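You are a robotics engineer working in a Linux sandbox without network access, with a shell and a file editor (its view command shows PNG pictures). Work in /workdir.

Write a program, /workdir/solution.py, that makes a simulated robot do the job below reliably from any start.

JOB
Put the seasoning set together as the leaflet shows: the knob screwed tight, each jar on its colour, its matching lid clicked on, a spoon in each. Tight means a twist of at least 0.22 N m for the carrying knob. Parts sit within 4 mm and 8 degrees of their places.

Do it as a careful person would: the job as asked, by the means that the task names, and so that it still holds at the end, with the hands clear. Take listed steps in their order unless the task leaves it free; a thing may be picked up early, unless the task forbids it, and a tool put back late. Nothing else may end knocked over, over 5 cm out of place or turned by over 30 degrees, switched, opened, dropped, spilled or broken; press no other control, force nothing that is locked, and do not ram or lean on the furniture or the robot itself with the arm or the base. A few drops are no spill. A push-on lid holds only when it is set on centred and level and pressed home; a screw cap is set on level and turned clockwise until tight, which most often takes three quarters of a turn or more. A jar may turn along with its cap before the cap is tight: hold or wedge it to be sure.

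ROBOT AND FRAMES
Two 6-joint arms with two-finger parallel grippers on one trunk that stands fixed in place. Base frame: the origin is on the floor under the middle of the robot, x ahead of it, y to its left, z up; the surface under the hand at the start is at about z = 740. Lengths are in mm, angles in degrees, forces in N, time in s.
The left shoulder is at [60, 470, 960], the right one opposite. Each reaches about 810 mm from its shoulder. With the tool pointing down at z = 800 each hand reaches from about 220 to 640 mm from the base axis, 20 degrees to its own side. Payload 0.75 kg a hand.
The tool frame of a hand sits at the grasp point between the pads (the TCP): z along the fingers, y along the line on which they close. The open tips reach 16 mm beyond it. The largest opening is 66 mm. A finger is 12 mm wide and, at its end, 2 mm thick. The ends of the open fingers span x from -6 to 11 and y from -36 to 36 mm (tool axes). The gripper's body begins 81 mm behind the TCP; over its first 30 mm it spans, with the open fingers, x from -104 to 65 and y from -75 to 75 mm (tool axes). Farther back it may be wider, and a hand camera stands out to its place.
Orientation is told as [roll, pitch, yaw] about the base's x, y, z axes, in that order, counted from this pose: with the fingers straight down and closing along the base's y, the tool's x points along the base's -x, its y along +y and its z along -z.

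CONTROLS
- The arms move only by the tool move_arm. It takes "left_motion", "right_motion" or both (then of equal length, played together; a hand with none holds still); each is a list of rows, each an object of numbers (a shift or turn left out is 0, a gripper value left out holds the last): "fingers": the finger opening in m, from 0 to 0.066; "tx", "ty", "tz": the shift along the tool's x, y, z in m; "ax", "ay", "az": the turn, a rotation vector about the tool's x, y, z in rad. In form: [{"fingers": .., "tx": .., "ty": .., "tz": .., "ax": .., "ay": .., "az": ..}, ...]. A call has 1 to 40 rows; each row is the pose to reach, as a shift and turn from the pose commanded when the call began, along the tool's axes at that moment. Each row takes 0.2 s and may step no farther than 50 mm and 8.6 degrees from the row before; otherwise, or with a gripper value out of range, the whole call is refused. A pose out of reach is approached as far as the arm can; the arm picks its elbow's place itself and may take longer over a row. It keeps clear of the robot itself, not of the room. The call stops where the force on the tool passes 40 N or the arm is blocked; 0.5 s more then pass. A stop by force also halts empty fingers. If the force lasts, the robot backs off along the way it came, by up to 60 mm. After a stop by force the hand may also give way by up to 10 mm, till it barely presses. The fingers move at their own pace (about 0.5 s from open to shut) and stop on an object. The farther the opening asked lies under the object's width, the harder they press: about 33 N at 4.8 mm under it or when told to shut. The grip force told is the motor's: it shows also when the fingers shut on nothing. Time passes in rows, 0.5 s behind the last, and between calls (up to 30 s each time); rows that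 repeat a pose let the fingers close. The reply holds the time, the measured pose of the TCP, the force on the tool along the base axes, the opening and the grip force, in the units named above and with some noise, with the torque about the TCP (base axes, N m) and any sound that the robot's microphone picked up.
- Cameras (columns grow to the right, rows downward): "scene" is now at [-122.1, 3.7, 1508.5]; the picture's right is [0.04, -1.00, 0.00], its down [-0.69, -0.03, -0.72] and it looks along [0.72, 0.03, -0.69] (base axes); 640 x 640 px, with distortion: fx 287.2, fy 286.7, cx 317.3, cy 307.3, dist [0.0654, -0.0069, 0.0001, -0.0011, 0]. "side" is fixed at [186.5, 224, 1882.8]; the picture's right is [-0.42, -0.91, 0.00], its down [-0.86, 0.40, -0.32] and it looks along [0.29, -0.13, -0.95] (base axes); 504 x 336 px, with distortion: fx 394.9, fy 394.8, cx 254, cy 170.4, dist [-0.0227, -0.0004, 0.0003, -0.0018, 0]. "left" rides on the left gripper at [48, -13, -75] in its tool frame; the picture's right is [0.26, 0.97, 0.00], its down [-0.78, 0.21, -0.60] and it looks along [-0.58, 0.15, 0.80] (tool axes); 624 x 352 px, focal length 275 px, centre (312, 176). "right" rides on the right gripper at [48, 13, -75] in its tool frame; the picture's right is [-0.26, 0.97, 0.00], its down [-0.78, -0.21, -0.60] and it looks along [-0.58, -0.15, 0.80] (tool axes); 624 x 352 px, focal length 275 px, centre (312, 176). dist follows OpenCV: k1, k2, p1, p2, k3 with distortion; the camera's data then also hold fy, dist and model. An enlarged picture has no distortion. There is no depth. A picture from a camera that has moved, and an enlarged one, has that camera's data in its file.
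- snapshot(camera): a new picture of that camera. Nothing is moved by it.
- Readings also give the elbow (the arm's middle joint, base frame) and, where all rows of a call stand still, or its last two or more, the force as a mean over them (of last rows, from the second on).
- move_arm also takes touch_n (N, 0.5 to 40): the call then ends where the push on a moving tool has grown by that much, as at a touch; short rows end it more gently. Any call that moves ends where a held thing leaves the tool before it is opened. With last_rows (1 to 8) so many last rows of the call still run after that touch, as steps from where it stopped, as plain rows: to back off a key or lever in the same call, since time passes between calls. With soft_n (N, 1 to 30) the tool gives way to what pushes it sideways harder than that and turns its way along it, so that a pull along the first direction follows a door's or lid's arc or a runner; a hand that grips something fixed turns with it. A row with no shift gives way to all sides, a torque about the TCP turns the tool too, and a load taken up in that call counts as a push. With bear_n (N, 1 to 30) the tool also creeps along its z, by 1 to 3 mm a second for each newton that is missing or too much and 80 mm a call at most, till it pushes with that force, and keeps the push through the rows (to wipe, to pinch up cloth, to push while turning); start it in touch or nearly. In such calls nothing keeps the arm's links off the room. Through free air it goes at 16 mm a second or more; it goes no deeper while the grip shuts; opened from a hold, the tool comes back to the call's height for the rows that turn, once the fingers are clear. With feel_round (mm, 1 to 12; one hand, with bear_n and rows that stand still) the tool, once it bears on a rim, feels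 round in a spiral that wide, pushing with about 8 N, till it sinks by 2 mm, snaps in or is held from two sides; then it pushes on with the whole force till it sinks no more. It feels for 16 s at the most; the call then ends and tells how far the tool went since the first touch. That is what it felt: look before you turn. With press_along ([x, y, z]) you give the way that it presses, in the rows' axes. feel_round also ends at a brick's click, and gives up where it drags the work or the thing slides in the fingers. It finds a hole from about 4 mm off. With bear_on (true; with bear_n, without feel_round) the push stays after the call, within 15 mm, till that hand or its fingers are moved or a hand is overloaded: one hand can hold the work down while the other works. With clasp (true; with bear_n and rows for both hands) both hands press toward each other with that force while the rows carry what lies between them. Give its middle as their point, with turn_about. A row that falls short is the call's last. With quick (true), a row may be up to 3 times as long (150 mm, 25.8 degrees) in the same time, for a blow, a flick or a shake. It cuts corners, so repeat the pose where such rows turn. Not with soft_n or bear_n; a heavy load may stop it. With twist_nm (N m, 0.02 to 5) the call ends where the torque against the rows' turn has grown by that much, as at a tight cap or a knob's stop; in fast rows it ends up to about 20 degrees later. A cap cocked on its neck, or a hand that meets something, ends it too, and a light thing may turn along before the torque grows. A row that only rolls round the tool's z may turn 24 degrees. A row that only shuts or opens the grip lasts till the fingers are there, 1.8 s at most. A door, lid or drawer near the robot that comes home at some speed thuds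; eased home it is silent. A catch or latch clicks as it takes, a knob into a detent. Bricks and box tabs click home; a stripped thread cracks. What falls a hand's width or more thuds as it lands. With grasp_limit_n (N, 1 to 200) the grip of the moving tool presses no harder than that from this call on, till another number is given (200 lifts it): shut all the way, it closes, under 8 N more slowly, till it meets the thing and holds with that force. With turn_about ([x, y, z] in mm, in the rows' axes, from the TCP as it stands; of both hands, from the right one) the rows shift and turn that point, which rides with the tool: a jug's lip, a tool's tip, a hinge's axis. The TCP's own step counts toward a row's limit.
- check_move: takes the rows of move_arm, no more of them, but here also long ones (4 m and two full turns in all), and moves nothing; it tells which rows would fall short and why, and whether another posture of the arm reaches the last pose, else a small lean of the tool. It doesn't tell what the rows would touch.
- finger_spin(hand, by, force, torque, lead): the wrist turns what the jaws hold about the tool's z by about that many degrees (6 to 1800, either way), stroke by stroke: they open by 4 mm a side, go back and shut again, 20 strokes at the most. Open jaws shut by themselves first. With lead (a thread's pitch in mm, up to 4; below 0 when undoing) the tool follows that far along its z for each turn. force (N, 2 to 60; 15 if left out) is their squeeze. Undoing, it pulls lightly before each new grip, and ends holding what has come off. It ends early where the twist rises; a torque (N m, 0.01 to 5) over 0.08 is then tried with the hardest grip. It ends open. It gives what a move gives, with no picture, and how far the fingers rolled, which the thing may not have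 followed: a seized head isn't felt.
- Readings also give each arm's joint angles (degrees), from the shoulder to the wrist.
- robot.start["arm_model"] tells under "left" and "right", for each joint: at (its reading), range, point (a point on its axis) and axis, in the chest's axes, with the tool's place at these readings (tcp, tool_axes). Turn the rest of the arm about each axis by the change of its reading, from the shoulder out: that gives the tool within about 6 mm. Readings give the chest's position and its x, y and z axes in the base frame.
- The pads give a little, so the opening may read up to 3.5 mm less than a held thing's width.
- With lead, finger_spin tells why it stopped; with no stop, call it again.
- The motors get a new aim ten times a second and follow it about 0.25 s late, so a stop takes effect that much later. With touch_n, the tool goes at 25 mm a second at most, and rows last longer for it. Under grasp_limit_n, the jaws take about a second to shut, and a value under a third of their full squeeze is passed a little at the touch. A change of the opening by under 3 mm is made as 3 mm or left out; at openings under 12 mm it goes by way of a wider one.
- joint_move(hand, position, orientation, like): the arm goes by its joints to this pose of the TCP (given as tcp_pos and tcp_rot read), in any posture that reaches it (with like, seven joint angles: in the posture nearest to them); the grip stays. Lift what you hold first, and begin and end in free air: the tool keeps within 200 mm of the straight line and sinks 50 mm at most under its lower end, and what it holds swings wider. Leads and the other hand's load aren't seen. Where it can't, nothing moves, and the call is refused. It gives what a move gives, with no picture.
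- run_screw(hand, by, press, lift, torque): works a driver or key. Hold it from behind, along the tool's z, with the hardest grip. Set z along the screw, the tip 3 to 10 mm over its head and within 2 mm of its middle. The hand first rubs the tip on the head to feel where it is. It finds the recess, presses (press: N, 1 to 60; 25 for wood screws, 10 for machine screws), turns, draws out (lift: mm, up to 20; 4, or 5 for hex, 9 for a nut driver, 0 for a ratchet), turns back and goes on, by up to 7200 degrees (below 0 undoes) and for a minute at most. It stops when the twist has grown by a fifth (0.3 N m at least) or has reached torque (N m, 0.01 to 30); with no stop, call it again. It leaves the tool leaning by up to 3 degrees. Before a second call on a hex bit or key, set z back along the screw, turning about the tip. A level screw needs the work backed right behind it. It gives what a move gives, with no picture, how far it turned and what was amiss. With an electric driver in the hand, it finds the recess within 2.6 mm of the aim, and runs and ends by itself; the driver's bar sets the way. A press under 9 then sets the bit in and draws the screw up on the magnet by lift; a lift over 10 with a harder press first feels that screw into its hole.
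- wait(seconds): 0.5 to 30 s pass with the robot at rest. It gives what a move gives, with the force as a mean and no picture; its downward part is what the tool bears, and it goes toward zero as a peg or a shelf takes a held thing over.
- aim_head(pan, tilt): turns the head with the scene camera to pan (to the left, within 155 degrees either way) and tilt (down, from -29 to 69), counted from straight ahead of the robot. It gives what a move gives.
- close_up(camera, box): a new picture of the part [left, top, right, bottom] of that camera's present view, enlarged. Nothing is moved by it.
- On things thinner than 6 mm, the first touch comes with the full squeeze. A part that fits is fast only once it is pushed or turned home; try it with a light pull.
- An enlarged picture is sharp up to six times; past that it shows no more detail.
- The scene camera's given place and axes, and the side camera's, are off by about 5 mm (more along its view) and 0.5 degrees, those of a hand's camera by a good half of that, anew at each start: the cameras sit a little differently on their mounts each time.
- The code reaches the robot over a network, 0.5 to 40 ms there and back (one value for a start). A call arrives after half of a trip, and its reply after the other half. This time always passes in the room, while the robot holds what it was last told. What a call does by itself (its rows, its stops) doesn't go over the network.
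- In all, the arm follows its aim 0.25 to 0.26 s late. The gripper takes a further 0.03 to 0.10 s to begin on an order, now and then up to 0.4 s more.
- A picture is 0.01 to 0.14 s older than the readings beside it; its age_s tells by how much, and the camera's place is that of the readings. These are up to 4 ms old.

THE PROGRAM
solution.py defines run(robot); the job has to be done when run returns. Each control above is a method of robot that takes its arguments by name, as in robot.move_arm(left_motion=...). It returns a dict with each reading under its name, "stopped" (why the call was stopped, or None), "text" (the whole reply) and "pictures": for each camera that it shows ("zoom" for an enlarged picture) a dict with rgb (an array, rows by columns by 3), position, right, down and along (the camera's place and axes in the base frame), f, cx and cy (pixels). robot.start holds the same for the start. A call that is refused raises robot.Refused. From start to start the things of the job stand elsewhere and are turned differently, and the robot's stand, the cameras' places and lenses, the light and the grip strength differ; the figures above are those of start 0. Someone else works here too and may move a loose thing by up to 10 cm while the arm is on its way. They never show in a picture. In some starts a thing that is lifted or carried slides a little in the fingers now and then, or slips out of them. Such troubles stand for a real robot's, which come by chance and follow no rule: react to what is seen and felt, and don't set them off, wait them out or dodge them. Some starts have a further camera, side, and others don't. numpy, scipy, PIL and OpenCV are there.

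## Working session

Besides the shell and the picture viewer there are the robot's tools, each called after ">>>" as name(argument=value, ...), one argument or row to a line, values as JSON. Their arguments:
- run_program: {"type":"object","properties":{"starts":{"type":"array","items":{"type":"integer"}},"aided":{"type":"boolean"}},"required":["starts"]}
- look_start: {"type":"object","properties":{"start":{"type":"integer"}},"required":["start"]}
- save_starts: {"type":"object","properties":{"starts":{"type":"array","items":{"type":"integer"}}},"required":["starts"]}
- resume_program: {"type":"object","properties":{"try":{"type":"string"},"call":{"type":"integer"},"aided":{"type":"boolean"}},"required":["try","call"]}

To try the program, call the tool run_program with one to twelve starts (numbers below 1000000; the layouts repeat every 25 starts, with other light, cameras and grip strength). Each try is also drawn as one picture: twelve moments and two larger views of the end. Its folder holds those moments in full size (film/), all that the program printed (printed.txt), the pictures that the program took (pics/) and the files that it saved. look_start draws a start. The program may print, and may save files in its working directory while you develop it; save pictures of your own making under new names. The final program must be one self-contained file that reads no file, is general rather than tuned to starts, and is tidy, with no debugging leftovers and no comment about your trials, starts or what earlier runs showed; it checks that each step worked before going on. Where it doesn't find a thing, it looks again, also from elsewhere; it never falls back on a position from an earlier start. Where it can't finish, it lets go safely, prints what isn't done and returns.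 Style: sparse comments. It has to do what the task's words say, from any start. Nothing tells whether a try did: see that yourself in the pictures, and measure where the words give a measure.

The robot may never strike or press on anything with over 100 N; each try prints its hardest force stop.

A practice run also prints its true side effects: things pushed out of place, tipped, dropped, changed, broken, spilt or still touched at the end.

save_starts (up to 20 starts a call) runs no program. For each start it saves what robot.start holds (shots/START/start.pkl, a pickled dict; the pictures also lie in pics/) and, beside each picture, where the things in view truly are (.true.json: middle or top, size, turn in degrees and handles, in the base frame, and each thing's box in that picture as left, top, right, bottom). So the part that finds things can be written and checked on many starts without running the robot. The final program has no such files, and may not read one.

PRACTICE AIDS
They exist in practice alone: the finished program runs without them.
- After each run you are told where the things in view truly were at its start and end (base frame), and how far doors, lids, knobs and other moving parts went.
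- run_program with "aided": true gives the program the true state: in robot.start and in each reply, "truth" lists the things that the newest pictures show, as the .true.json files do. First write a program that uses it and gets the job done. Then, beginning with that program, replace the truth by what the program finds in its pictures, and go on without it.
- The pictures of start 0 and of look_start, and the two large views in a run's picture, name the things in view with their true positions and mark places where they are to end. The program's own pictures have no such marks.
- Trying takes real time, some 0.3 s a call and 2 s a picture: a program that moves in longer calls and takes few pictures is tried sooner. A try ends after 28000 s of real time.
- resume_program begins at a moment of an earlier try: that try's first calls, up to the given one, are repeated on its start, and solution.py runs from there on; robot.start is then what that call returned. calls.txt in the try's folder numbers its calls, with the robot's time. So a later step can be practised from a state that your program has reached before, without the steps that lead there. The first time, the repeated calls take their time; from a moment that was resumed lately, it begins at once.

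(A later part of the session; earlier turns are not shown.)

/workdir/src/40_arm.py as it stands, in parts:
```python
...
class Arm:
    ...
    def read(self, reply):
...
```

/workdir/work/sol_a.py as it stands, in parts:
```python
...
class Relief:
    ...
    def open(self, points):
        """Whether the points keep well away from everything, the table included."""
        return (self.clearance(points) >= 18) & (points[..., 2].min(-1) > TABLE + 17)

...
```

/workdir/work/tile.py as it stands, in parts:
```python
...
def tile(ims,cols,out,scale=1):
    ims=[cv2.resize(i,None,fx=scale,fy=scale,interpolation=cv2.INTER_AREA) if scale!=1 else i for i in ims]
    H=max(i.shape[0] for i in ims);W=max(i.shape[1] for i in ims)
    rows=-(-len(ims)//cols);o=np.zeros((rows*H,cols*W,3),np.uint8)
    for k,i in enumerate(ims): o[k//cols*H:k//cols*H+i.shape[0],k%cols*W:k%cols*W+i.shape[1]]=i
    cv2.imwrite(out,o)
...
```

```bash
cd /workdir; cat src/80_job.py; cat work/harness.py work/e12.py work/off.py
```

```text
# ---------------------------------------------------------------- the job

# How high each part ends on what carries it, and how far above that it meets its opening.
LEVELS = {'short spacer': (PLATE_TOP, 132.5), 'guard': (PLATE_TOP + 22, 110.5), 'long spacer': (PLATE_TOP + 50, 82.5),
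          'knob': (PLATE_TOP + 120, 12.5), 'jar': (SEAT_FLOOR, 32.8), 'lid': (60.7, 9.3), 'spoon': (-41, 55)}
TIGHT = 0.45


class Job(Hands):
    def __init__(self, robot):
        super().__init__(robot)
        self.missing += [Thing(kind) for kind in ('stand', 'rack', 'guard', 'peg board')]
        self.missing += [Thing(kind, None, colour) for kind in ('lid', 'jar') for colour in COLOURS]
        self.missing += [Thing(kind) for kind in ('knob', 'long spacer') + ('spoon',) * 4 + ('short spacer',)]
        self.parts = {thing.name: thing for thing in self.missing}
        self.spoons = [thing for thing in self.missing if thing.kind == 'spoon']
        self.stand, self.guard, self.seats = self.parts['stand'], self.parts['guard'], {}
        self.stationed = self.tight = False

    def look_round(self):
        """Finds the things, calibrates the arms on them and maps what else is in the way."""
        view = self.overview()
        self.take_stock(view)
        if self.stand not in self.things:
            self.head = None
            raise Mishap('the stand is nowhere to be seen')
        self.surface, self.clutter = carve(view, [], self.things)
        for arm in self.arms:
            self.calibrate_camera(arm)
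        views = self.calibrate_arms(self.stand, view)
        for each in views:
            self.take_stock(each, FOUND + 0.08)
        self.missing = [t for t in self.missing if t.kind not in ('rack', 'peg board')]
        self.surface, self.clutter = carve(view, views, self.things)
        disc = Shape().turned([(17, SEAT_FLOOR - 1), (17, SEAT_FLOOR + 1)]).core_and_halo()[0]
        shares = {(colour, seat): shown(views + [view], colour, apply(self.stand.T, disc + (*seat, 0)))
                  for colour in COLOURS for seat in SEATS}
        order = max(itertools.permutations(SEATS), key=lambda seats: sum(map(shares.get, zip(COLOURS, seats))))
        self.seats = dict(zip(COLOURS, order))

    def in_the_way(self, station):
        loose = [t for t in self.things if t.kind not in PERIODS and t.parent is None]
        return [t for t in loose if np.abs(apply(inv(station) @ t.T, t.shape.cloud(7.0))[:, :2]).max(1).min()
                < (100 if t.kind in ('spoon', 'short spacer') else 115)]

    def choose_station(self):
        """A place for the stand where the right hand reaches it from straight above, and the left one at a slant."""
        self.reserved = np.zeros(CELLS, bool)
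        room = self.room([t for t in self.things if t.kind not in PERIODS] + [self.stand])
        plate = self.stand.shape.cloud(10.0)

        def cost(T):
            reach = (max(self.right.radial(T[:3, 3]) - 495, 0) / 14) ** 2 + (max(self.left.radial(T[:3, 3]) - 660, 0) / 18) ** 2
            spare = room[cells(apply(T, plate))].min()
            return reach + np.interp(spare, (0, 6, 15, 30), (100, 6, 1, 0)) + 0.7 * len(self.in_the_way(T))

        return min((flat(x, y, heading(np.array([x, y, 0]) - self.right.shoulder) + turn) for turn in (0, 22, 45, 67)
                    for x in range(320, 470, 10) for y in range(-200, -10, 10)), key=cost)

    def bring_stand(self):
        """Clears a place within good reach and moves the stand there."""
        if not self.holder(self.stand):
            self.station = self.choose_station()
        self.reserved = np.abs(apply(inv(self.station), GRID)[..., :2]).max(-1) < 112
        self.note('station', None, None, self.station[:2, 3], [t.name for t in self.in_the_way(self.station)])
        for thing in self.in_the_way(self.station):
            self.relocate(thing, self.left if thing.kind == 'spoon' else self.right)
        poses = self.station @ flat(0, 0, np.arange(0, 360, 90), 0)
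        goal = Goal(poses, np.zeros(4), shifted(poses, 40 * UP))
        self.set_down(self.fetch(self.stand, goal, self.arms, limit=np.inf), goal)
        self.stationed = True

    def watch(self, arm, point):
        """Brings the idle arm's camera to look at a point from the side."""
        poses, cost = self.viewpoints(arm, point, 270, (35, 45, 55, 65))
        cameras = (poses @ arm.camera.T)[:, :3, 3]
        cost += 2 * np.abs(unit((point - cameras)[:, :2]) @ unit((point - arm.other.camera.pos)[:2])) - 3 * poses[:, 2, 2]
        if len(poses):
            self.travel(arm, poses[np.argmin(cost)], WIDE)
        return len(poses) > 0

    def built(self):
        return self.group(self.stand)

    def level_stand(self):
        """Lays the stand's model flat again, and tells how it may have moved."""
        self.stand.T = flat(*self.stand.pos[:2], heading(self.stand.T[:3, 0]))
        free = {self.stand: freedom((4, 4, 1.5), (0.25, 0.25, 1.5))}
        if self.guard.parent is self.stand:
            free[self.guard] = freedom((0.2, 0.2, 0.1), (0.2, 0.2, 1))
        return free

    def measure(self, arm, place, watched):
        """Measures the held thing and its place together, by one camera or both."""
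        thing, other = arm.held, arm.other
        views, free = [arm.view()], {**self.level_stand(), thing: self.play(arm, 1.0)}
        if place.parent is not self.stand:
            free[place.parent] = freedom((0.6, 0.6, 0.2), (0.3, 0.3, 0))
        if watched:
            views.append(other.view(np.vstack([corners(self.stand), corners(thing)])))
            free[other.tool] = freedom(3, 0.5)
        before = inv(place.world) @ thing.world
        outlines, _ = fit([(v, bodies, 8) for v in views for bodies in (self.built(), [thing])], free, self.things)
        for v in views:
            self.note('measure ' + thing.name, v, outlines, to_twist(inv(before) @ inv(place.world) @ thing.world))
        if min(support([o for o in outlines if (o.body is thing) == held]) for held in (True, False)) < 0.35:
            raise Mishap(f'the {thing.name} or the stand does not look as it should')

    def lower(self, arm, place, height, pace, aside=(0, 0, 0)):
        """Brings the held thing to that height over its place; tells what its foot then misses."""
        arm.move(shifted(place.world, height * UP + aside) @ inv(arm.held.T), pace)
        return arm.miss(arm.held.T[:3, 3])

    def enter(self, arm, place, depth):
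        """Lowers the held thing into the opening of its place; tries again where it catches."""
        thing, entry = arm.held, LEVELS[arm.held.kind][1]
        self.travel(arm, shifted(place.world, (entry + 24) * UP) @ inv(thing.T))
        self.check_hold(arm)
        watched = self.watch(arm.other, apply(place.world, (entry - 20) * UP))
        for aside in ((0, 0), (0, 0), (1.5, 0), (-1.5, 0), (0, 1.5), (0, -1.5)):
            aside = rot(2, arm.q[0]) @ (*aside, 0)
            self.measure(arm, place, watched)
            for height in (15, 9, 4):
                miss = self.lower(arm, place, entry + height, 3, aside)
                self.note('stage', None, None, height, miss.round(1))
                arm.trim(thing.T[:3, 3], 0.8 if height > 10 else 0.6)
                if height == 9:
                    self.measure(arm, place, watched)
            miss = self.lower(arm, place, entry - 9, 1.2, aside)
            self.note('in', None, None, miss.round(1))
            if miss[2] < 9 - depth:
                return watched
            self.lower(arm, place, entry + 24, 12)
        raise Mishap(f'the {thing.name} does not go in')

    def bring(self, thing, carrier, arms, tilts=TILTS, drops=(0,), depth=4):
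        """Fetches a part and starts it into its place; returns the arm, the place and how far it may drop there."""
        level, entry = LEVELS[thing.kind]
        spot = self.seats[thing.colour] if thing.kind == 'jar' else (0, 0)
        turn, drop = np.array(list(itertools.product(range(0, 360, 90) if thing is self.guard else TURNS, drops)), float).T
        places = flat(*spot, turn, level)
        poses = carrier.world @ places
        goal = Goal(shifted(poses, np.outer(drop, UP)), drop / 12, shifted(poses, (entry + 25) * UP))
        arm = self.fetch(thing, goal, arms, tilts)
        i = self.choose(arm, goal)
        place = Frame(places[i], carrier)
        self.enter(arm, place, depth)
        return arm, place, drop[i]

    def inspect(self, arm, thing, shift=2.0, turn=2.0):
        """Measures a part on the stand from where the hand is; tells whether it was seen."""
        view, last = arm.view(), thing.T
        free = {**self.level_stand(), thing: thing.unturned(freedom(shift, (2, 2, turn)))}
        outlines, _ = fit([(view, self.built(), 6), (view, [thing], 2 * shift)], free, self.things)
        self.note('inspect ' + thing.name, view, outlines, to_twist(inv(last) @ thing.T))
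        return support([o for o in outlines if o.body is thing]) > 0.42

    def confirm(self, arm, thing, place):
        """Checks that the part sits in its place, looking twice if in doubt. If not, it counts as loose again."""
        for look in range(2):
            thing.T = place
            if look:
                self.look_at(arm, thing.middle)
            seen = self.inspect(arm, thing)
            if seen and norm((thing.T - place)[:3, 3]) < 3.5 and angle_between(thing.T[:3, 2], UP) < 6:
                return
        if seen:
            thing.attach(None)
        else:
            self.lose(thing)
        raise Mishap(f'the {thing.name} is not in its place')

    def leave(self, arm, place):
        thing = arm.held
        self.release(arm, place.parent)
        thing.T = place.T
        arm.move(shifted(arm.fk(arm.goal), 55 * UP), 15)
        self.confirm(arm, thing, place.T)

    def thread(self, thing):
        """Slides a spacer or the guard down the post."""
        arms = self.arms if thing is self.guard else [self.right]
        arm, place, drop = self.bring(thing, self.stand, arms, drops=(0, 12, 24, 36, 48))
        self.lower(arm, place, drop + 10, 20)
        arm.trim(thing.T[:3, 3])
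        miss = self.lower(arm, place, drop - 1, 4)
        self.note('down', None, None, drop, miss.round(1))
        self.leave(arm, place)

    def skew(self):
        return wrap(heading(self.guard.T[:3, 0]), 90)

    def square_guard(self, tolerance=1.0):
        """Turns the guard by its rim until its holes are over the seats."""
        arm, guard = self.right, self.guard
        rims = [rot(2, side) @ (76.75, y, 3) for side in range(0, 360, 90) for y in (-43, 43)]
        G = np.array([pose(rim - R @ (3, 0, 10), R) for k, rim in enumerate(rims) for flip in (90, 270)
                      for R in rot(2, 90 * (k // 2) + flip) @ rot(1, 180 - np.arange(-20.0, 21, 10))])
        for _ in range(4):
            if abs(self.skew()) < tolerance:
                return
            self.park(arm.other)
            relief = self.relief()
            square = guard.world @ flat(0, 0, -self.skew(), 0)
            grasp = G[np.argmin(self.rate_take(arm, guard, 'rim', G, relief) + self.rate(arm, square @ G, opening('rim'), relief))]
            self.travel(arm, shifted(guard.world @ grasp, 30 * UP), opening('rim'))
            self.inspect(arm, guard, 0.5, 3)
            self.close_on(arm, guard, 'rim', grasp)
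            start, skew = arm.fk(arm.goal), self.skew()
            turns = guard.world @ flat(0, 0, -skew * eased(abs(skew) / 1.5), 0) @ inv(guard.world)
            arm.follow(arm.ik(turns @ start))
            self.note('squared', None, None, round(skew, 1), arm.miss().round(1))
            guard.T = guard.T @ flat(0, 0, -skew, 0)
            arm.grip(opening('rim'))
            arm.move(shifted(arm.fk(arm.goal), 40 * UP), 15)
            self.inspect(arm, guard, 0.5, 3)
        raise Mishap('the guard does not stay over the seats')

    def regrip_knob(self, knob):
        """Turns the open hand back and shuts it centred on the knob; tells how far the knob has yet to go."""
        arm = self.right

        def grasp():
            return np.r_[arm.ik(pose(apply(knob.world, (0, 0, 27)), TOOL_DOWN))[:5], -160]

        if not arm.synced or norm(arm.tool.pos - knob.middle) > 25:
            self.travel(arm, shifted(arm.fk(grasp()), 40 * UP), opening('knob', 14))
            arm.move(arm.fk(grasp()), 10)
        arm.roll(-160, 22)
        view = arm.view()
        outlines, _ = fit([(view, self.built(), 4)], {**self.level_stand(), knob: freedom((0.2, 0.2, 1.5), (0.3, 0.3, 0))}, self.things)
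        self.note('knob', view, outlines, knob.T[:3, 3].round(1), round(self.skew(), 1))
        arm.follow([grasp()])
        arm.trim()
        arm.follow([grasp()])
        arm.grip(0)
        arm.hold = 'knob'
        if not self.holds(arm):
            raise Mishap('the fingers missed the knob')
        return knob.T[2, 3] - LEVELS['knob'][0]

    def screw(self, knob):
        """Screws the knob down stroke by stroke, bearing on the stand so that it does not turn along."""
        arm, snug = self.right, False
        if knob.parent is not self.stand:
            self.square_guard(1.2)
            self.bring(knob, self.stand, [arm], (0,), depth=3)
            self.release(arm, self.stand)
            knob.T = flat(0, 0, 0, knob.T[2, 3])
        for _ in range(14):
            left = self.regrip_knob(knob)
            arm.press(16 if left < 2 else 10)
            if snug:
                while arm.twist < TIGHT and arm.goal[5] < -80:
                    arm.roll(arm.goal[5] + 4, 3)
                snug = self.tight = arm.twist >= TIGHT
            else:
                snug = arm.roll(160, 9 if left < 2 else 14, twist_nm=0.15)
            self.note('stroke', None, None, round(left, 1), round(arm.twist, 2), round(arm.q[5]), round(heading(self.stand.T[:3, 0]), 1))
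            arm.load = 0
            arm.rest()
            arm.grip(opening('knob', 14))
            if self.tight:
                arm.move(shifted(arm.fk(arm.goal), 40 * UP), 15)
                return self.confirm(arm, knob, flat(0, 0, 0, LEVELS['knob'][0]))
            if abs(self.skew()) > 2.2 and left < 3.2:
                self.square_guard(1.2)
        raise Mishap('the knob does not get tight')

    def seat(self, jar):
        arm, place, _ = self.bring(jar, self.stand, [self.right])
        self.note('mid', None, None, self.lower(arm, place, 9, 4).round(1))
        miss = self.lower(arm, place, -2, 2)
        self.note('down', None, None, miss.round(1))
        self.leave(arm, place)

    def cap(self, lid):
        """Sets the lid on its jar and presses harder and harder until it is heard to snap."""
        arm = self.right
        arm.clicked = False
        _, place, _ = self.bring(lid, self.parts[lid.colour + ' jar'], [arm], depth=3)
        for force in (6, 11, 16, 21, 26):
            stopped = arm.press(force)
            self.note('press', None, None, force, arm.miss(lid.T[:3, 3]).round(1), self.robot.last['right_ft_force'], arm.clicked)
            if arm.clicked:
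                return self.leave(arm, place)
            if stopped:
                break
        arm.load = 0
        arm.rest()
        raise Mishap(f'the {lid.name} does not snap on')

    def add_spoon(self, lid):
        loose = self.locate(*[s for s in self.spoons if self.stand not in s.chain()])
        spoon = min(loose, key=lambda s: self.left.radial(s.pos))
        arm, place, _ = self.bring(spoon, lid, [self.right])
        self.lower(arm, place, 12, 8)
        arm.trim(apply(spoon.T, 50 * UP))
        miss = self.lower(arm, place, 0, 3)
        self.note('down', None, None, miss.round(1))
        self.leave(arm, place)

    def review(self):
        """Looks the finished set over once more."""
        self.park(self.left)
        for thing in self.built():
            if thing.kind in ('lid', 'spoon'):
                if thing.kind == 'lid':
                    self.look_at(self.right, thing.middle)
                self.confirm(self.right, thing, thing.T)

    def steps(self):
        """What is left to do, in the leaflet's order."""
        built, lids = self.built(), [self.parts[colour + ' lid'] for colour in COLOURS]
        stack = [self.parts[name] for name in ('short spacer', 'guard', 'long spacer')]
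        jars = [self.parts[colour + ' jar'] for colour in COLOURS]
        return ([('finding the parts', self.look_round)] * (not self.seats)
                + [('moving the stand', self.bring_stand)] * (not self.stationed)
                + [(t.name, lambda t=t: self.thread(t)) for t in stack if t not in built]
                + [('knob', lambda: self.screw(self.parts['knob']))] * (not self.tight)
                + [(t.name, lambda t=t: self.seat(t)) for t in jars if t not in built]
                + [(t.name, lambda t=t: self.cap(t)) for t in lids if t not in built]
                + [(f'spoon in the {t.colour} jar', lambda t=t: self.add_spoon(t)) for t in lids if len(self.group(t)) < 2])

    def recover(self):
        """Frees the hands after a mishap and looks at how things stand."""
        for arm in self.arms:
            if arm.held and not self.holds(arm):
                self.lose(arm.held)
                arm.held = None
            arm.load = WEIGHTS.get(arm.hold, 0) if arm.held else 0
            if not arm.held and arm.width < GRIPS.get(arm.hold, [0, 0, 0])[2] + 5:
                arm.grip(opening(arm.hold, 14))
        for arm in self.arms:
            if arm.held and arm.held is not self.stand:
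                self.park(arm.other)
                self.set_down(arm, self.free_places(arm.held, arm, arm))
        if self.seats and not self.holder(self.stand):
            self.survey()

    def assemble(self):
        """Works through the steps, trying each again after mishaps."""
        failures, upset = collections.Counter(), False
        while max(failures.values(), default=0) < 7:
            name, step = (self.steps() + [('the last check', self.review)])[0]
            try:
                if upset:
                    self.recover()
                else:
                    step()
                    self.passed(name)
                    if step == self.review:
                        return self.park(*self.arms)
                upset = False
            except (Mishap, self.robot.Refused) as mishap:
                print(f'Trouble with {name}: {mishap}.')
                failures[name] += 1
                upset = True

    def passed(self, name):
        pass
# ---- development harness
import sys, os, pickle, time, traceback, json
np.set_printoptions(precision=2, suppress=True, linewidth=200)
class Counted:
    def __init__(s, robot, n=0): s._r=robot; s.n=n; s.last=robot.start; s.truth=robot.start.get('truth'); s.secs=0
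    def __getattr__(s, k):
        v=getattr(s._r,k)
        if k in('start','Refused') or not callable(v): return v
        def f(**a):
            s.n+=1; t=time.time()
            try: r=v(**a)
            finally: s.secs+=time.time()-t
            if 'left_tcp_pos' in r: s.last=r
            if r.get('truth') is not None: s.truth=r['truth']
            if r.get('stopped'):
                log(f'[{s.n}] STOP',r['stopped'])
                if 'torque grew' not in r['stopped']: print(f'[{s.n}] STOP',r['stopped'][:90])
            if r.get('heard'):
                log(f'[{s.n}] SOUND',r['heard'])
                if r['heard']!='snap': print(f'[{s.n}] SOUND',r['heard'])
            return r
        return f
MOVES=[]
_send=Arm.send
def send_(self,aims,width=None,**o):
    r=_send(self,aims,width,**o)
    if norm((self.aim_for(self.q)-aims[-1])[:3,3])>25 and not r['stopped']: print('FAR',self.robot.n,self.side,(self.aim_for(self.q)-aims[-1])[:3,3].round(),self.q.round(),r['text'][:r['text'].find('t: ')][:200])
    MOVES.append(dict(n=self.robot.n,side=self.side,goal=self.goal.copy(),q=self.q.copy(),way=self.way.copy(),bias=self.bias.copy(),rows=len(aims),F=r[self.side+'_ft_force'],M=r[self.side+'_ft_torque'],w=self.width,held=self.held and self.held.kind,t=r['t'],miss=self.tool.T[:3,3]-self.fk(self.goal)[:3,3]))
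    return r
Arm.send=send_
QUIET=set()
def note_(self,tag,view,outlines,*extra):
    n=self.robot.n;sup=[]
    if view is not None:
        im=np.ascontiguousarray(view.rgb[...,::-1])
        for o in outlines:
            if o.view is not view: continue
            o.place(); sup.append(round(o.support(),2))
            for p in o.uv[::2]:
                q=p*16
                if np.abs(q).max()<1e6: cv2.circle(im,(int(q[0]),int(q[1])),12,(0,255,0),-1,cv2.LINE_AA,4)
        cv2.putText(im,f'{n} {tag}',(5,im.shape[0]-8),0,.7,(0,0,255),2)
        note_.k=getattr(note_,'k',0)+1
        if im.shape[1]<1000: cv2.imwrite(f'n{n:04d}_{note_.k%10}.jpg',im)
    tr=[t for t in self.robot.truth or [] if 'base' in t['name']]
    if tr:
        now=np.r_[tr[0]['centre'][:2],tr[0]['yaw']]
        if np.abs(now-getattr(note_,'stand',0)).max()>1.5: note_.stand=now;log('   true stand',now,'est',self.stand.pos[:2].round(1))
    log(f'[{n}]',tag,*sup,*[np.round(e/[1,1,1,DEG,DEG,DEG],1) if isinstance(e,np.ndarray) and e.shape==(6,) else e for e in extra])
def log(*a):
    with open('log.txt','a') as f: print(*a,file=f)
Eyes.note=note_
def _named():
    d={('g',k):v for k,v in globals().items() if isinstance(v,(type,Shape)) or k=='TRUNK'}
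    d.update({('s',k):v for k,v in SHAPES.items()});d.update({('f',k):v for k,v in FINGERS.items()});return d
def checkpoint(job,tag):
    ids={id(v):k for k,v in _named().items()};ids[id(job.robot)]=('r',0)
    class P(pickle.Pickler):
        def persistent_id(s,o): return ids.get(id(o))
    with open(f'cp_{tag}.pkl','wb') as f: P(f).dump((job.robot.n,job))
    save_map(job,tag)
    log(f'== {tag} call {job.robot.n} t={job.robot.last["t"]} real={time.time()-T0:.0f} incalls={job.robot.secs:.0f}')
def save_map(job,tag):
    h=job.heights();cl=job.clutter
    im=np.dstack([job.surface*110+60*job.reserved,np.clip((h-cl)*1.2+70*(h>cl),0,255),np.clip(cl*.8+50*(cl>0),0,255)]).astype(np.uint8)
    cv2.imwrite(f'map_{tag}.png',im[::-1,::-1])
def restore(robot,path):
    r=Counted(robot);names=_named();names[('r',0)]=r
    class U(pickle.Unpickler):
        def persistent_load(s,k): return names[tuple(k)]
    r.n,job=U(open(path,'rb')).load()
    for t in job.spoons+list(job.parts.values()): t.looks=Thing(t.kind,None,t.colour).looks
    job.guard=job.parts['guard']
    for a in job.arms:
        a.clicked=False
        if robot.start: a.read(robot.start)
    return job
T0=time.time()
def run(robot):
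    try: experiment(robot)
    except Exception: print(' <'.join(f'{f.name}:{f.lineno}' for f in traceback.extract_tb(sys.exc_info()[2])[::-1]),repr(sys.exc_info()[1]))
    finally: pickle.dump(MOVES,open('moves.pkl','wb'))
def truth(job,*names):
    job.robot.snapshot(camera='scene')
    print([(t['name'][:8],*map(int,t['centre']),t['yaw'],t.get('tilt')) for t in job.robot.truth if any(n in t['name'] for n in names)])
def brief(r):
    t=r['text'];return t[:t.find('left_tcp_pos')][:600].replace('\n',' ')

Job.passed=lambda job,name: checkpoint(job,name.replace('spoon in the','spoon').replace(' ','_'))
_recover=Job.recover
def recover_(job):
    log('** recover');recover_.k=getattr(recover_,'k',0)+1;checkpoint(job,f'rec{recover_.k}');print(f'  [{job.robot.n}]',end=' ');_recover(job)
Job.recover=recover_
def experiment(robot):
    job=Job(Counted(robot));job.assemble();print('left to do:',[n for n,_ in job.steps()],f'real {time.time()-T0:.0f}')
import glob,os
os.makedirs('/tmp/off',exist_ok=True);os.chdir('/tmp/off')
exec(''.join(open(f).read() for f in sorted(glob.glob('/workdir/src/*.py')))+open('/workdir/work/harness.py').read())
class NoRobot: start={}
def load(run,tag): return restore(NoRobot(),f'/workdir/runs/{run}/cp_{tag}.pkl')
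```

```bash
cd /workdir; cat runs/029_start7/log.txt | grep -n "" | sed -n 1,200p | cut -c1-170 | grep -n -i -A28 "fetch guard" | head -90; ls runs/029_start7 | head -30; python3 -c "
import sys; sys.path.insert(0,'work')
print(open('work/tile.py').read()); print(open('work/mv.py').read())"
```

```text
82:82:[139] fetch guard ('left', 2.1, array([ 0.29, -0.37, -0.88]))
83-83:[142] sight guard 0.92 [-1.9  4.   1.7]
84-84:[144] sight guard 0.92 [ 0.4 -0.3  0.5]
85-85:[147] gripped guard 20.9 [-0.8 -0.9  0.9]
86-86:[149] hold guard 0.9 [-2.   2.4 -0.5 -0.1 -0.3  0.3]
87-87:[151] hold guard 0.87 [-0.1  0.1  0.   0.  -0.   0.1]
88-88:[154] measure guard 0.0 0.87 [-2.2 -1.1 -2.1 -0.2  0.1 -0.8]
89-89:[154] measure guard 0.74 0.77 0.91 [-2.2 -1.1 -2.1 -0.2  0.1 -0.8]
90-90:[155] stage 15 [0.4 0.  4.7]
91-91:[156] stage 9 [-0.3 -0.6  1.2]
92-92:[158] measure guard 0.0 0.89 [ 0.6  0.4 -2.2 -0.1  0.1  0. ]
93-93:[158] measure guard 0.21 0.82 0.93 [ 0.6  0.4 -2.2 -0.1  0.1  0. ]
94-94:[159] stage 4 [-0.2 -0.2 -0.3]
95-95:[160] in [-0.3  0.3 -1.7]
96-96:[162] down 0.0 [-0.5 -1.   1.2]
97-97:[166] inspect guard 0.89 0.69 0.89 [ 0.5 -0.7  1.   0.4 -0.1 12.4]
98-98:== guard call 166 t=263.8 real=284 incalls=228
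99-99:[166] fetch long spacer ('right', 8.0, array([ 0.2 ,  0.76, -0.62]))
100-100:[170] sight long spacer 0.52 [ 3.7 -5.7 -1.9]
101-101:[172] sight long spacer 0.81 [ 1.5  4.1 -1.8]
102-102:[175] gripped long spacer 15.6 [1.  1.1 0.4]
103-103:[177] hold long spacer 1.0 [-0.4 -0.9 -0.  -1.6  0.9 -0. ]
104-104:[179] hold long spacer 0.98 [ 0.3  0.8 -0.2 -1.2  0.5  0. ]
105-105:[182] measure long spacer 0.98 [ 2.3 -3.2  1.7  0.3 -0.1  0.1]
106-106:[182] measure long spacer 0.87 0.73 0.88 [ 2.3 -3.2  1.7  0.3 -0.1  0.1]
107-107:[183] stage 15 [-0.   1.1  2.8]
108-108:[184] stage 9 [ 0.3 -1.   0.4]
109-109:[186] measure long spacer 0.0 0.99 [ 1.2 -0.   1.6  0.2  0.1 -0.1]
110-110:[186] measure long spacer 0.9 0.65 0.92 [ 1.2 -0.   1.6  0.2  0.1 -0.1]
calls.txt
cp_finding_the_parts.pkl
cp_guard.pkl
cp_moving_the_stand.pkl
cp_rec1.pkl
cp_rec2.pkl
cp_rec3.pkl
cp_rec4.pkl
cp_rec5.pkl
cp_rec6.pkl
cp_rec7.pkl
cp_short_spacer.pkl
film
film.png
log.txt
map_finding_the_parts.png
map_guard.png
map_moving_the_stand.png
map_rec1.png
map_rec2.png
map_rec3.png
map_rec4.png
map_rec5.png
map_rec6.png
map_rec7.png
map_short_spacer.png
moves.pkl
n0018_0.jpg
n0020_1.jpg
n0022_2.jpg
import sys,cv2,numpy as np
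def tile(ims,cols,out,scale=1):
    ims=[cv2.resize(i,None,fx=scale,fy=scale,interpolation=cv2.INTER_AREA) if scale!=1 else i for i in ims]
    H=max(i.shape[0] for i in ims);W=max(i.shape[1] for i in ims)
    rows=-(-len(ims)//cols);o=np.zeros((rows*H,cols*W,3),np.uint8)
    for k,i in enumerate(ims): o[k//cols*H:k//cols*H+i.shape[0],k%cols*W:k%cols*W+i.shape[1]]=i
    cv2.imwrite(out,o)
if __name__=='__main__':
    tile([cv2.imread(f) for f in sys.argv[3:]],int(sys.argv[1]),'/workdir/work/t.png',float(sys.argv[2]))

import pickle,sys,numpy as np
np.set_printoptions(precision=2,suppress=True,linewidth=220,floatmode='fixed',sign=' ')
M=pickle.load(open(f'runs/{sys.argv[1]}/moves.pkl','rb'));a,b=map(int,sys.argv[2:4])
for m in M:
    if a<=m['n']<=b: print(m['n'],m['side'][0],f"{m['rows']:2d} t{m['t']:.1f}",'e',m['goal']-m['q'],''.join('-0+'[int(w)+1] for w in m['way']),'miss',m['miss'].round(1),'F',np.round(m['F']).astype(int),'w',m['w'])
```

```bash
cd /workdir; ls runs/029_start7/n015* runs/029_start7/n016*; python3 work/mv.py 029_start7 143 168; python3 work/tile.py 2 1 runs/029_start7/n0149*.jpg runs/029_start7/n0158*.jpg runs/029_start7/n0166*.jpg
```

```text
runs/029_start7/n0151_0.jpg
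runs/029_start7/n0154_1.jpg
runs/029_start7/n0154_2.jpg
runs/029_start7/n0158_3.jpg
runs/029_start7/n0158_4.jpg
runs/029_start7/n0166_5.jpg
143 l  2 t238.8 e [-0.01  0.34 -0.28  0.34  0.01 -0.19] -+-+-- miss [-0.80 -0.10  1.90] F [-8  6  3] w 46.0
145 l  4 t240.3 e [-0.18  0.09 -0.02  0.19 -0.36 -0.23] -+-+-- miss [ 0.00  1.50  0.40] F [-8  6  3] w 46.0
146 l  1 t241.4 e [-0.12  0.06  0.07 -0.05 -0.01  0.23] -+-+-- miss [ 1.30  0.70  1.00] F [-6  5  2] w 20.9
147 l  1 t242.1 e [-0.11  0.05  0.09 -0.06 -0.01  0.25] -+-+-- miss [ 1.30  0.60  1.00] F [-5  5  3] w 20.9
148 l  3 t243.4 e [ 0.00 -0.46  0.13 -0.28 -0.20  0.21] ---++- miss [-0.90  1.00 -4.50] F [ 2 -2 -7] w 20.9
150 l 15 t247.1 e [ 0.23  0.63 -0.63  0.16  0.27 -0.04] -+-++- miss [-3.20 -0.70  3.30] F [-9 18 -4] w 20.9
152 r 12 t250.3 e [ 0.01 -0.49  0.14 -0.01 -0.04  0.19] ++++-- miss [ 0.60  0.60 -2.20] F [ 1  1  4] w 65.9
155 l  4 t252.0 e [ 0.01  0.43 -0.03 -0.14 -0.02 -0.01] ++-++- miss [ 0.30  0.20  4.70] F [-8 16 -3] w 20.9
156 l  3 t253.1 e [ 0.06  0.37 -0.57 -0.12  0.58  0.34] -+++-- miss [-0.30 -0.40  1.20] F [ 1 -1  3] w 20.9
159 l  3 t254.6 e [ 0.08 -0.03  0.00 -0.20  0.01  0.17] ++++-- miss [-0.20 -0.20 -0.20] F [ 0  0  2] w 20.9
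160 l 12 t257.6 e [ 0.08 -0.17  0.03 -0.25 -0.10  0.19] ++++-- miss [-0.30  0.20 -1.80] F [-4  8  1] w 20.7
161 l  6 t259.3 e [ 0.10  0.23 -0.09 -0.21  0.03  0.58] ++++-- miss [-0.40 -0.60  2.20] F [ 1 -2  3] w 19.6
162 l  4 t260.6 e [ 0.13 -0.06  0.35 -0.16 -0.31  0.39] ++++-- miss [-0.50 -1.00  1.20] F [ 0 -2  3] w 19.6
163 l  1 t261.4 e [-0.03 -0.00 -0.05  0.14  0.09 -0.12] 000000 miss [ 0.00  0.00 -0.30] F [ 2 -6  1] w 19.6
164 l  1 t262.3 e [-0.05 -0.02 -0.31 -0.03  0.45 -0.06] 000000 miss [ 0.30  0.30 -1.60] F [  5 -10   0] w 35.5
165 l  5 t263.8 e [-0.04 -0.96  0.15  0.12  0.03 -0.40] 0---++ miss [-0.30  0.90 -9.90] F [ 1 -2 -6] w 35.5
167 l  7 t266.2 e [ 0.08  0.30 -1.19 -0.12  0.77  0.00] ----++ miss [-0.40 -0.40 -3.20] F [ 3 -6 -4] w 35.5
168 l 24 t271.5 e [ 0.32  0.20  0.07 -0.23 -0.01  0.12] +-+-++ miss [ 0.20 -0.60  1.30] F [ 6  2  2] w 65.5
```

View /workdir/work/t.png

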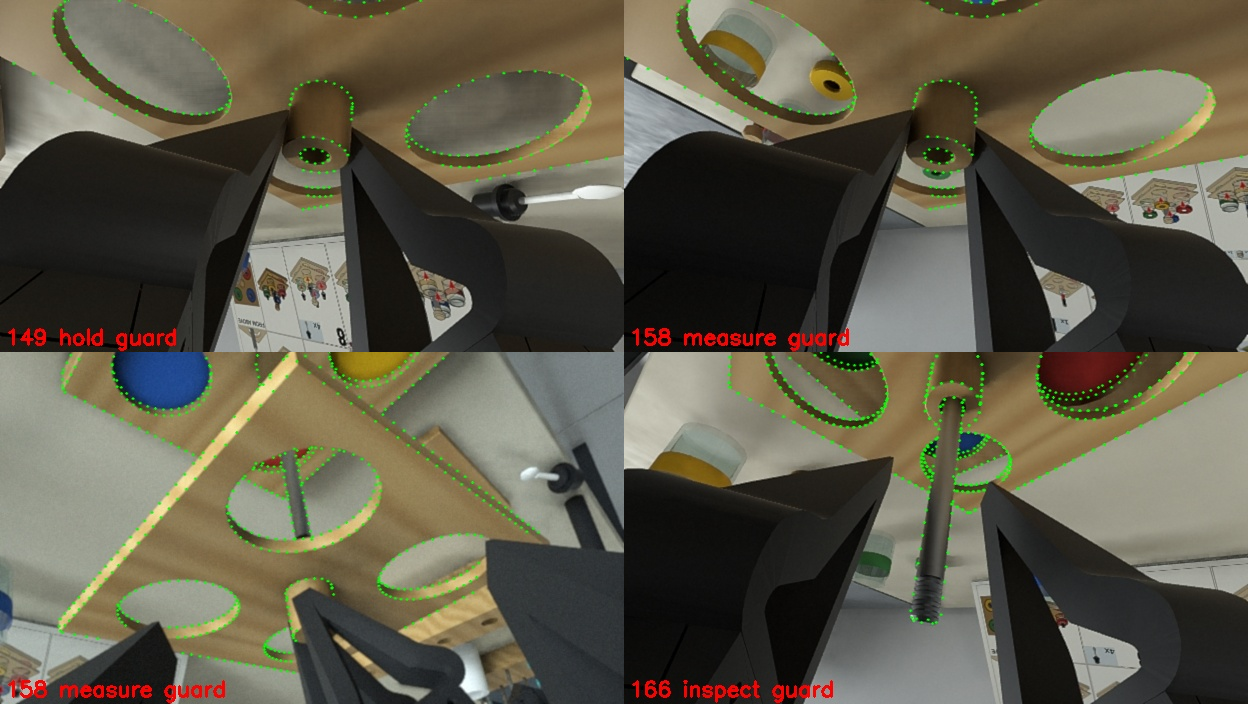

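```bash
cd /workdir; for r in runs/02[2-9]_start*; do [ -f $r/log.txt ] && { echo $r; grep -E "fetch guard|gripped guard|inspect guard" $r/log.txt | cut -c1-110; }; done; sed -n '/fetch guard/,$p' runs/029_start4/log.txt | cut -c1-150 | head -120
```

```text
runs/022_start0
runs/022_start1
runs/022_start4
runs/023_start0
[153] fetch guard ('left', np.float64(3.0), array([ 0.41,  0.23, -0.88]))
[162] gripped guard 19.6 [-0.2  0.6  0.9]
runs/023_start1
[139] fetch guard ('left', np.float64(3.0), array([ 0.23, -0.41, -0.88]))
[148] gripped guard 20.2 [ 0.8 -0.2 -0.2]
runs/023_start4
[573] fetch guard ('left', np.float64(2.0), array([-0.29, -0.37, -0.88]))
[582] gripped guard 21.1 [-0.5 -0.1  3. ]
runs/024_start0
runs/025_start0
runs/026_start0
runs/027_start0
runs/028_start0
runs/029_start0
[155] fetch guard ('left', 2.5, array([ 0.33, -0.33, -0.88]))
[164] gripped guard 21.1 [ 0.6 -1.4  0.4]
[183] inspect guard 0.78 0.9 0.9 [-0.8  0.5  0.5 -0.1  0.1  0.2]
runs/029_start1
[159] fetch guard ('left', 3.0, array([ 0.23, -0.41, -0.88]))
[167] gripped guard 20.2 [ 1.  -0.5 -1.3]
[186] inspect guard 0.82 0.83 0.83 [ 0.   0.3  0.6 -0.  -0.1  0.5]
runs/029_start4
[140] fetch guard ('left', 1.9, array([-0.29, -0.37, -0.88]))
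[149] gripped guard 21.1 [-0.4  0.2  1. ]
[182] fetch guard ('left', 1.9, array([-0.29, -0.37, -0.88]))
[189] gripped guard 21.1 [-0.4  0.8  1.6]
[208] inspect guard 0.83 0.88 0.88 [  0.3   0.1   0.4  -0.1   0.1 -13.7]
[240] inspect guard 0.93 0.92 0.92 [-0.  -0.1 -0.3 -0.2 -0.   0.3]
[255] inspect guard 0.89 0.93 0.93 [-0.2 -0.1 -0.1 -0.1 -0.1  0.3]
[270] inspect guard 0.93 0.92 0.92 [-0.6 -0.2 -0.   0.   0.2  0.3]
[284] inspect guard 0.91 0.92 0.92 [ 0.   0.1 -0.  -0.  -0.2  0.2]
runs/029_start7
[139] fetch guard ('left', 2.1, array([ 0.29, -0.37, -0.88]))
[147] gripped guard 20.9 [-0.8 -0.9  0.9]
[166] inspect guard 0.89 0.69 0.89 [ 0.5 -0.7  1.   0.4 -0.1 12.4]
[140] fetch guard ('left', 1.9, array([-0.29, -0.37, -0.88]))
[144] sight guard 0.95 [0.6 0.6 0.7]
[146] sight guard 0.93 [ 0.4 -0.1  0.4]
[149] gripped guard 21.1 [-0.4  0.2  1. ]
[151] hold guard 0.88 [ 1.2  1.7  0.7 -0.2  0.1 -0.1]
[153] hold guard 0.8 [ 0.1 -0.1  0.   0.1 -0.1  0.1]
[156] measure guard 0.76 0.81 [-0.9  2.7 -1.7  0.   0.  -0.1]
[156] measure guard 0.9 0.0 0.88 [-0.9  2.7 -1.7  0.   0.  -0.1]
[157] stage 15 [0.1 0.5 3.9]
[158] stage 9 [ 0.6 -0.7 -0.2]
[160] measure guard 0.81 0.79 [-0.7  0.  -1.3 -0.   0.  -0.1]
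[160] measure guard 0.9 0.0 0.87 [-0.7  0.  -1.3 -0.   0.  -0.1]
[161] stage 4 [0.1 0.  1.8]
[162] in [ 2.  -3.3  8.2]
[165] measure guard 1.0 0.2 [ 2.3  1.4 -1.6  3.  -2.4  0.1]
[165] measure guard 0.86 0.0 0.25 [ 2.3  1.4 -1.6  3.  -2.4  0.1]
** recover
== rec1 call 165 t=266.2 real=295 incalls=228
[168] hold guard 0.25 [ 2.7  3.7 -1.7  2.8 -2.5 -1.9]
[182] fetch guard ('left', 1.9, array([-0.29, -0.37, -0.88]))
[184] sight guard 0.94 [-0.9  1.5 -0.2]
[186] sight guard 0.94 [ 0.2 -0.2  0.5]
[189] gripped guard 21.1 [-0.4  0.8  1.6]
[191] hold guard 0.86 [ 1.   1.3  0.7 -0.6  0.2 -0.3]
[193] hold guard 0.81 [ 0.1 -0.2 -0.1  0.1 -0.   0.1]
[196] measure guard 0.74 0.81 [-1.7  2.8 -1.7  0.   0.1 -0.2]
[196] measure guard 0.88 0.5 0.88 [-1.7  2.8 -1.7  0.   0.1 -0.2]
[197] stage 15 [-0.4 -0.6  3.2]
[198] stage 9 [-0.1  0.9 -0.4]
[200] measure guard 0.89 0.81 [-0.  -0.3 -1.8  0.   0.   0. ]
[200] measure guard 0.91 0.82 0.85 [-0.  -0.3 -1.8  0.   0.   0. ]
[201] stage 4 [ 0.4 -0.6  1.2]
[202] in [-1.2 -1.8  2.5]
   true stand [ 378. -104. -109.] est [384.4 -99.4]
[204] down 0.0 [-1.1 -1.3  2. ]
[208] inspect guard 0.83 0.88 0.88 [  0.3   0.1   0.4  -0.1   0.1 -13.7]
== guard call 208 t=316.5 real=353 incalls=283
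[208] fetch long spacer ('right', 2.0, array([ 0.,  0., -1.]))
[212] sight long spacer 0.76 [ 0.   2.3 -0.5]
[214] sight long spacer 0.83 [ 0.4  0.  -0.6]
[217] gripped long spacer 17.0 [-0.7  0.2 -1.1]
[219] hold long spacer 0.94 [ 0.2 -0.1  0.3 -0.5  0.4 -0. ]
[221] hold long spacer 0.84 [-0.1 -0.2 -0.2 -0.3  0.2 -0. ]
[224] measure long spacer 0.7 0.79 0.79 [ 2.8 -0.3  1.1  0.3 -0.4 -0.3]
[224] measure long spacer 0.75 0.91 0.82 [ 2.8 -0.3  1.1  0.3 -0.4 -0.3]
[225] stage 15 [ 1.1 -0.1  0.9]
[226] stage 9 [-0.   0.7  0.9]
[228] measure long spacer 0.72 0.83 0.0 0.81 [-0.3 -0.4  0.   0.3 -0.5 -0. ]
[228] measure long spacer 0.8 0.92 0.96 [-0.3 -0.4  0.   0.3 -0.5 -0. ]
[229] stage 4 [-0.8  0.9  0.3]
[230] in [0.5 0.  1.2]
[232] down 0.0 [1.  0.5 1.4]
[236] inspect long spacer 0.73 0.82 0.79 0.79 [ 0.3  1.1 -1.9  0.1  0.4  0. ]
== long_spacer call 236 t=353.9 real=390 incalls=317
[240] inspect guard 0.93 0.92 0.92 [-0.  -0.1 -0.3 -0.2 -0.   0.3]
** recover
== rec2 call 241 t=365.8 real=397 incalls=324
** recover
== rec3 call 242 t=366.9 real=398 incalls=325
[255] inspect guard 0.89 0.93 0.93 [-0.2 -0.1 -0.1 -0.1 -0.1  0.3]
** recover
== rec4 call 256 t=381.7 real=413 incalls=339
** recover
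== rec5 call 257 t=382.9 real=415 incalls=340
[270] inspect guard 0.93 0.92 0.92 [-0.6 -0.2 -0.   0.   0.2  0.3]
[271] STOP stopped in row 4 (right hand): the force on the tool passed its limit at 40 N (the readings are from after the stop); the commanded pose is
** recover
== rec6 call 271 t=397.8 real=432 incalls=356
[284] inspect guard 0.91 0.92 0.92 [ 0.   0.1 -0.  -0.  -0.2  0.2]
** recover
== rec7 call 285 t=413.1 real=449 incalls=372
```

```bash
cd /workdir; grep -H -E "STOP|SOUND" runs/02[2-9]_start*/log.txt | grep -v -E "torque grew|snap" | cut -c1-230; for s in 0 1; do echo == $s; cat runs/029_start$s/printed.txt | cut -c1-200 | head -40; done
```

```text
runs/029_start0/log.txt:[383] STOP stopped in row 5 (right hand): the held thing left the tool; the commanded pose is now the measured one
runs/029_start1/log.txt:[106] STOP stopped in row 5 (right hand): the held thing left the tool; the commanded pose is now the measured one
runs/029_start4/log.txt:[271] STOP stopped in row 4 (right hand): the force on the tool passed its limit at 40 N (the readings are from after the stop); the commanded pose is now the measured one
== 0
[383] STOP stopped in row 5 (right hand): the held thing left the tool; the commanded pose is now the
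Trouble with yellow jar: the right arm did not get through: stopped in row 5 (right hand): the held thing left the tool; the commanded pose is now the measured one.
  [383] Trouble with yellow jar: the yellow jar is nowhere to be seen.
  [440] Trouble with yellow jar: the yellow jar is nowhere to be seen.
  [495] Trouble with yellow jar: the yellow jar is nowhere to be seen.
  [551] Trouble with yellow jar: the yellow jar is nowhere to be seen.
  [607] Trouble with yellow jar: the yellow jar is nowhere to be seen.
  [666] Trouble with yellow jar: the yellow jar is nowhere to be seen.
left to do: ['yellow jar', 'green jar', 'blue jar', 'red lid', 'yellow lid', 'green lid', 'blue lid', 'spoon in the red jar', 'spoon in the yellow jar', 'spoon in the green jar', 'spoon in the blue ja
== 1
Trouble with moving the stand: the yellow jar is not where it was.
  [55] [106] STOP stopped in row 5 (right hand): the held thing left the tool; the commanded pose is now the
Trouble with moving the stand: the right arm did not get through: stopped in row 5 (right hand): the held thing left the tool; the commanded pose is now the measured one.
  [106] Trouble with knob: the knob does not go in.
  [300] Trouble with the last check: the blue lid is not in its place.
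  [877] Trouble with blue lid: the blue lid is not where it was.
  [911] Trouble with blue lid: the blue lid is not where it was.
  [948] Trouble with blue lid: the blue lid is not where it was.
  [985] Trouble with blue lid: the blue lid is not where it was.
  [1022] Trouble with blue lid: the blue lid is not where it was.
  [1059] Trouble with blue lid: the blue lid is not where it was.
  [1096] Trouble with blue lid: the blue lid is not where it was.
left to do: ['blue lid', 'spoon in the blue jar'] real 1681
```

```bash
cd /workdir; grep -B14 -A12 "left the tool" runs/029_start0/log.txt | cut -c1-150; grep -B8 -A14 "left the tool" runs/029_start1/log.txt | cut -c1-150; python3 work/mv.py 029_start0 376 384; python3 work/mv.py 029_start1 100 107; grep -E "^(383|382|381|380) " runs/029_start0/calls.txt | cut -c1-200; head -5 runs/029_start0/calls.txt | cut -c1-200
```

```text
[361] stage 9 [ 1.6  0.2 -0.3]
[363] measure red jar 0.55 0.78 0.59 0.55 0.71 [-0.2  0.2 -0.1 -0.2  0.1 -0.1]
[363] measure red jar 0.82 0.82 0.34 0.4 0.7 0.5 [-0.2  0.2 -0.1 -0.2  0.1 -0.1]
[364] stage 4 [ 1.  -0.4  0.5]
[365] in [-0.7 -0.1 -0.8]
[366] mid [-0.6 -0.1  0.9]
[367] down [-0.3  0.5  1.6]
[371] inspect red jar 0.66 0.82 0.83 0.68 0.69 0.83 [-0.6  1.  -0.5  0.3  0.8  0. ]
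== red_jar call 371 t=554.8 real=583 incalls=508
[371] fetch yellow jar ('right', 0.9, array([ 0.09,  0.15, -0.98]))
[375] sight yellow jar 0.67 [-0.2 -0.1 -1.3]
[377] sight yellow jar 0.71 [ 0.2  0.2 -0.9]
[380] gripped yellow jar 51.1 [ 0.1 -0.5 -0.2]
[382] hold yellow jar 0.75 [-0.2 -0.6  0.6 -0.2  0.2 -0. ]
[383] STOP stopped in row 5 (right hand): the held thing left the tool; the commanded pose is now the measured one
** recover
== rec1 call 383 t=574.6 real=597 incalls=521
[394] found red lid 0.87 [ 522. -240.  747.]
[409] found spoon 0.69 [632. 350. 753.]
** recover
== rec2 call 440 t=658.9 real=671 incalls=579
** recover
== rec3 call 495 t=738.0 real=730 incalls=631
** recover
== rec4 call 551 t=823.6 real=790 incalls=684
** recover
== rec5 call 607 t=907.0 real=849 incalls=736
[87] gripped blue jar 51.0 [0.7 0.1 1.2]
[89] hold blue jar 0.73 [0.  0.2 1.1 0.4 0.1 0. ]
[91] hold blue jar 0.8 [-0.   0.2  0.   0.2  0.   0. ]
[95] relocate yellow jar right jar 1.6
[98] sight yellow jar 0.72 [-0.4  2.9  0. ]
[100] sight yellow jar 0.67 [ 0.4 -0.6 -0.4]
[103] gripped yellow jar 51.0 [ 0.2 -0.3  0.3]
[105] hold yellow jar 0.67 [ 0.2  0.1  0.7  0.1  0.1 -0. ]
[106] STOP stopped in row 5 (right hand): the held thing left the tool; the commanded pose is now the measured one
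** recover
== rec2 call 106 t=182.5 real=209 incalls=152
[117] found yellow jar 0.78 [ 350. -270.  775.]
[117] station [ 370. -120.] []
[117] fetch stand ('right', 3.0, array([ 0.51,  0.29, -0.81]))
[119] sight stand 0.91 [ 0.8  0.1 -0.4]
[121] sight stand 0.91 [ 0.2 -0.3 -0.4]
[124] gripped stand 7.4 [ 0.8 -0.5 -0.1]
[126] hold stand 0.94 [-1.1 -0.6 -0.1  0.   0.   0.1]
   true stand [ 365. -122.    3.] est [ 371.4 -116.2]
[128] hold stand 0.94 [ 0.  -0.  -0.2  0.  -0.1 -0. ]
== moving_the_stand call 132 t=207.3 real=240 incalls=180
   true stand [ 365. -125.    3.] est [ 371.7 -120.3]
[132] fetch short spacer ('right', 5.0, array([ 0.29,  0.51, -0.81]))
376 r  4 t567.9 e [ 0.06  0.28 -0.16 -0.25  0.20  0.30] -+++-- miss [ 0.30  0.20  1.70] F [ 2  1  4] w 65.5
378 r  4 t569.2 e [-0.02  0.00 -0.05 -0.12  0.11  0.24] ++-+-- miss [-0.00  0.50 -0.20] F [-8 -3  3] w 65.5
379 r  1 t570.6 e [-0.01 -0.28  0.44 -0.27 -0.00  0.36] ++-+-- miss [ 2.00  1.10 -0.30] F [-9 -1  2] w 51.1
380 r  1 t571.4 e [-0.00 -0.29  0.46 -0.27 -0.01  0.36] ++-+-- miss [ 2.10  1.10 -0.30] F [-8 -2  2] w 51.1
381 r  3 t572.5 e [-0.01 -0.47  0.31  0.18 -0.26 -0.06] +---++ miss [ 0.00 -0.30 -2.60] F [ 1  0 -8] w 51.1
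383 r 22 t574.6 e [ 0.00  0.00  0.00  0.00  0.00  0.00] ++++-- miss [ 0.00  0.00  0.00] F [ 2 -1  1] w 0.0
384 r  1 t575.8 e [-0.02 -0.02  0.02 -0.11 -0.20  0.12] ++++-- miss [-0.70  0.40 -0.20] F [-2 -1 -2] w 65.5
101 r  4 t177.1 e [-0.06 -0.07  0.20  0.05 -0.32 -0.25] -++--+ miss [-0.10  0.30  0.30] F [ 1 -1  3] w 65.1
102 r  1 t178.5 e [-0.03  0.00  0.00  0.09  0.11 -0.17] -++--+ miss [ 0.20  0.30  0.00] F [ 3  6  8] w 51.0
103 r  1 t179.3 e [-0.03  0.00  0.00  0.09  0.11 -0.17] -++--+ miss [ 0.20  0.30  0.00] F [ 3  5  7] w 51.0
104 r  3 t180.4 e [-0.07  0.09 -0.26  0.01 -0.02 -0.10] ----++ miss [-1.30 -1.10 -0.40] F [ 0  0 -8] w 51.0
106 r  5 t182.5 e [ 0.00  0.00  0.00  0.00  0.00  0.00] --++-- miss [ 0.00  0.00  0.00] F [-3 -1 -1] w 0.0
107 r  1 t183.6 e [-0.00  0.02  0.00  0.00 -0.02  0.10] --++-- miss [-0.00  0.00  0.10] F [-1 -1  0] w 65.3
380 571.4 s move_arm
381 572.5 s move_arm
382 572.5 s snapshot
383 574.6 s move_arm
1 1.0 s joint_move
2 4.5 s move_arm
3 5.2 s joint_move
4 8.4 s move_arm
5 9.4 s aim_head
```

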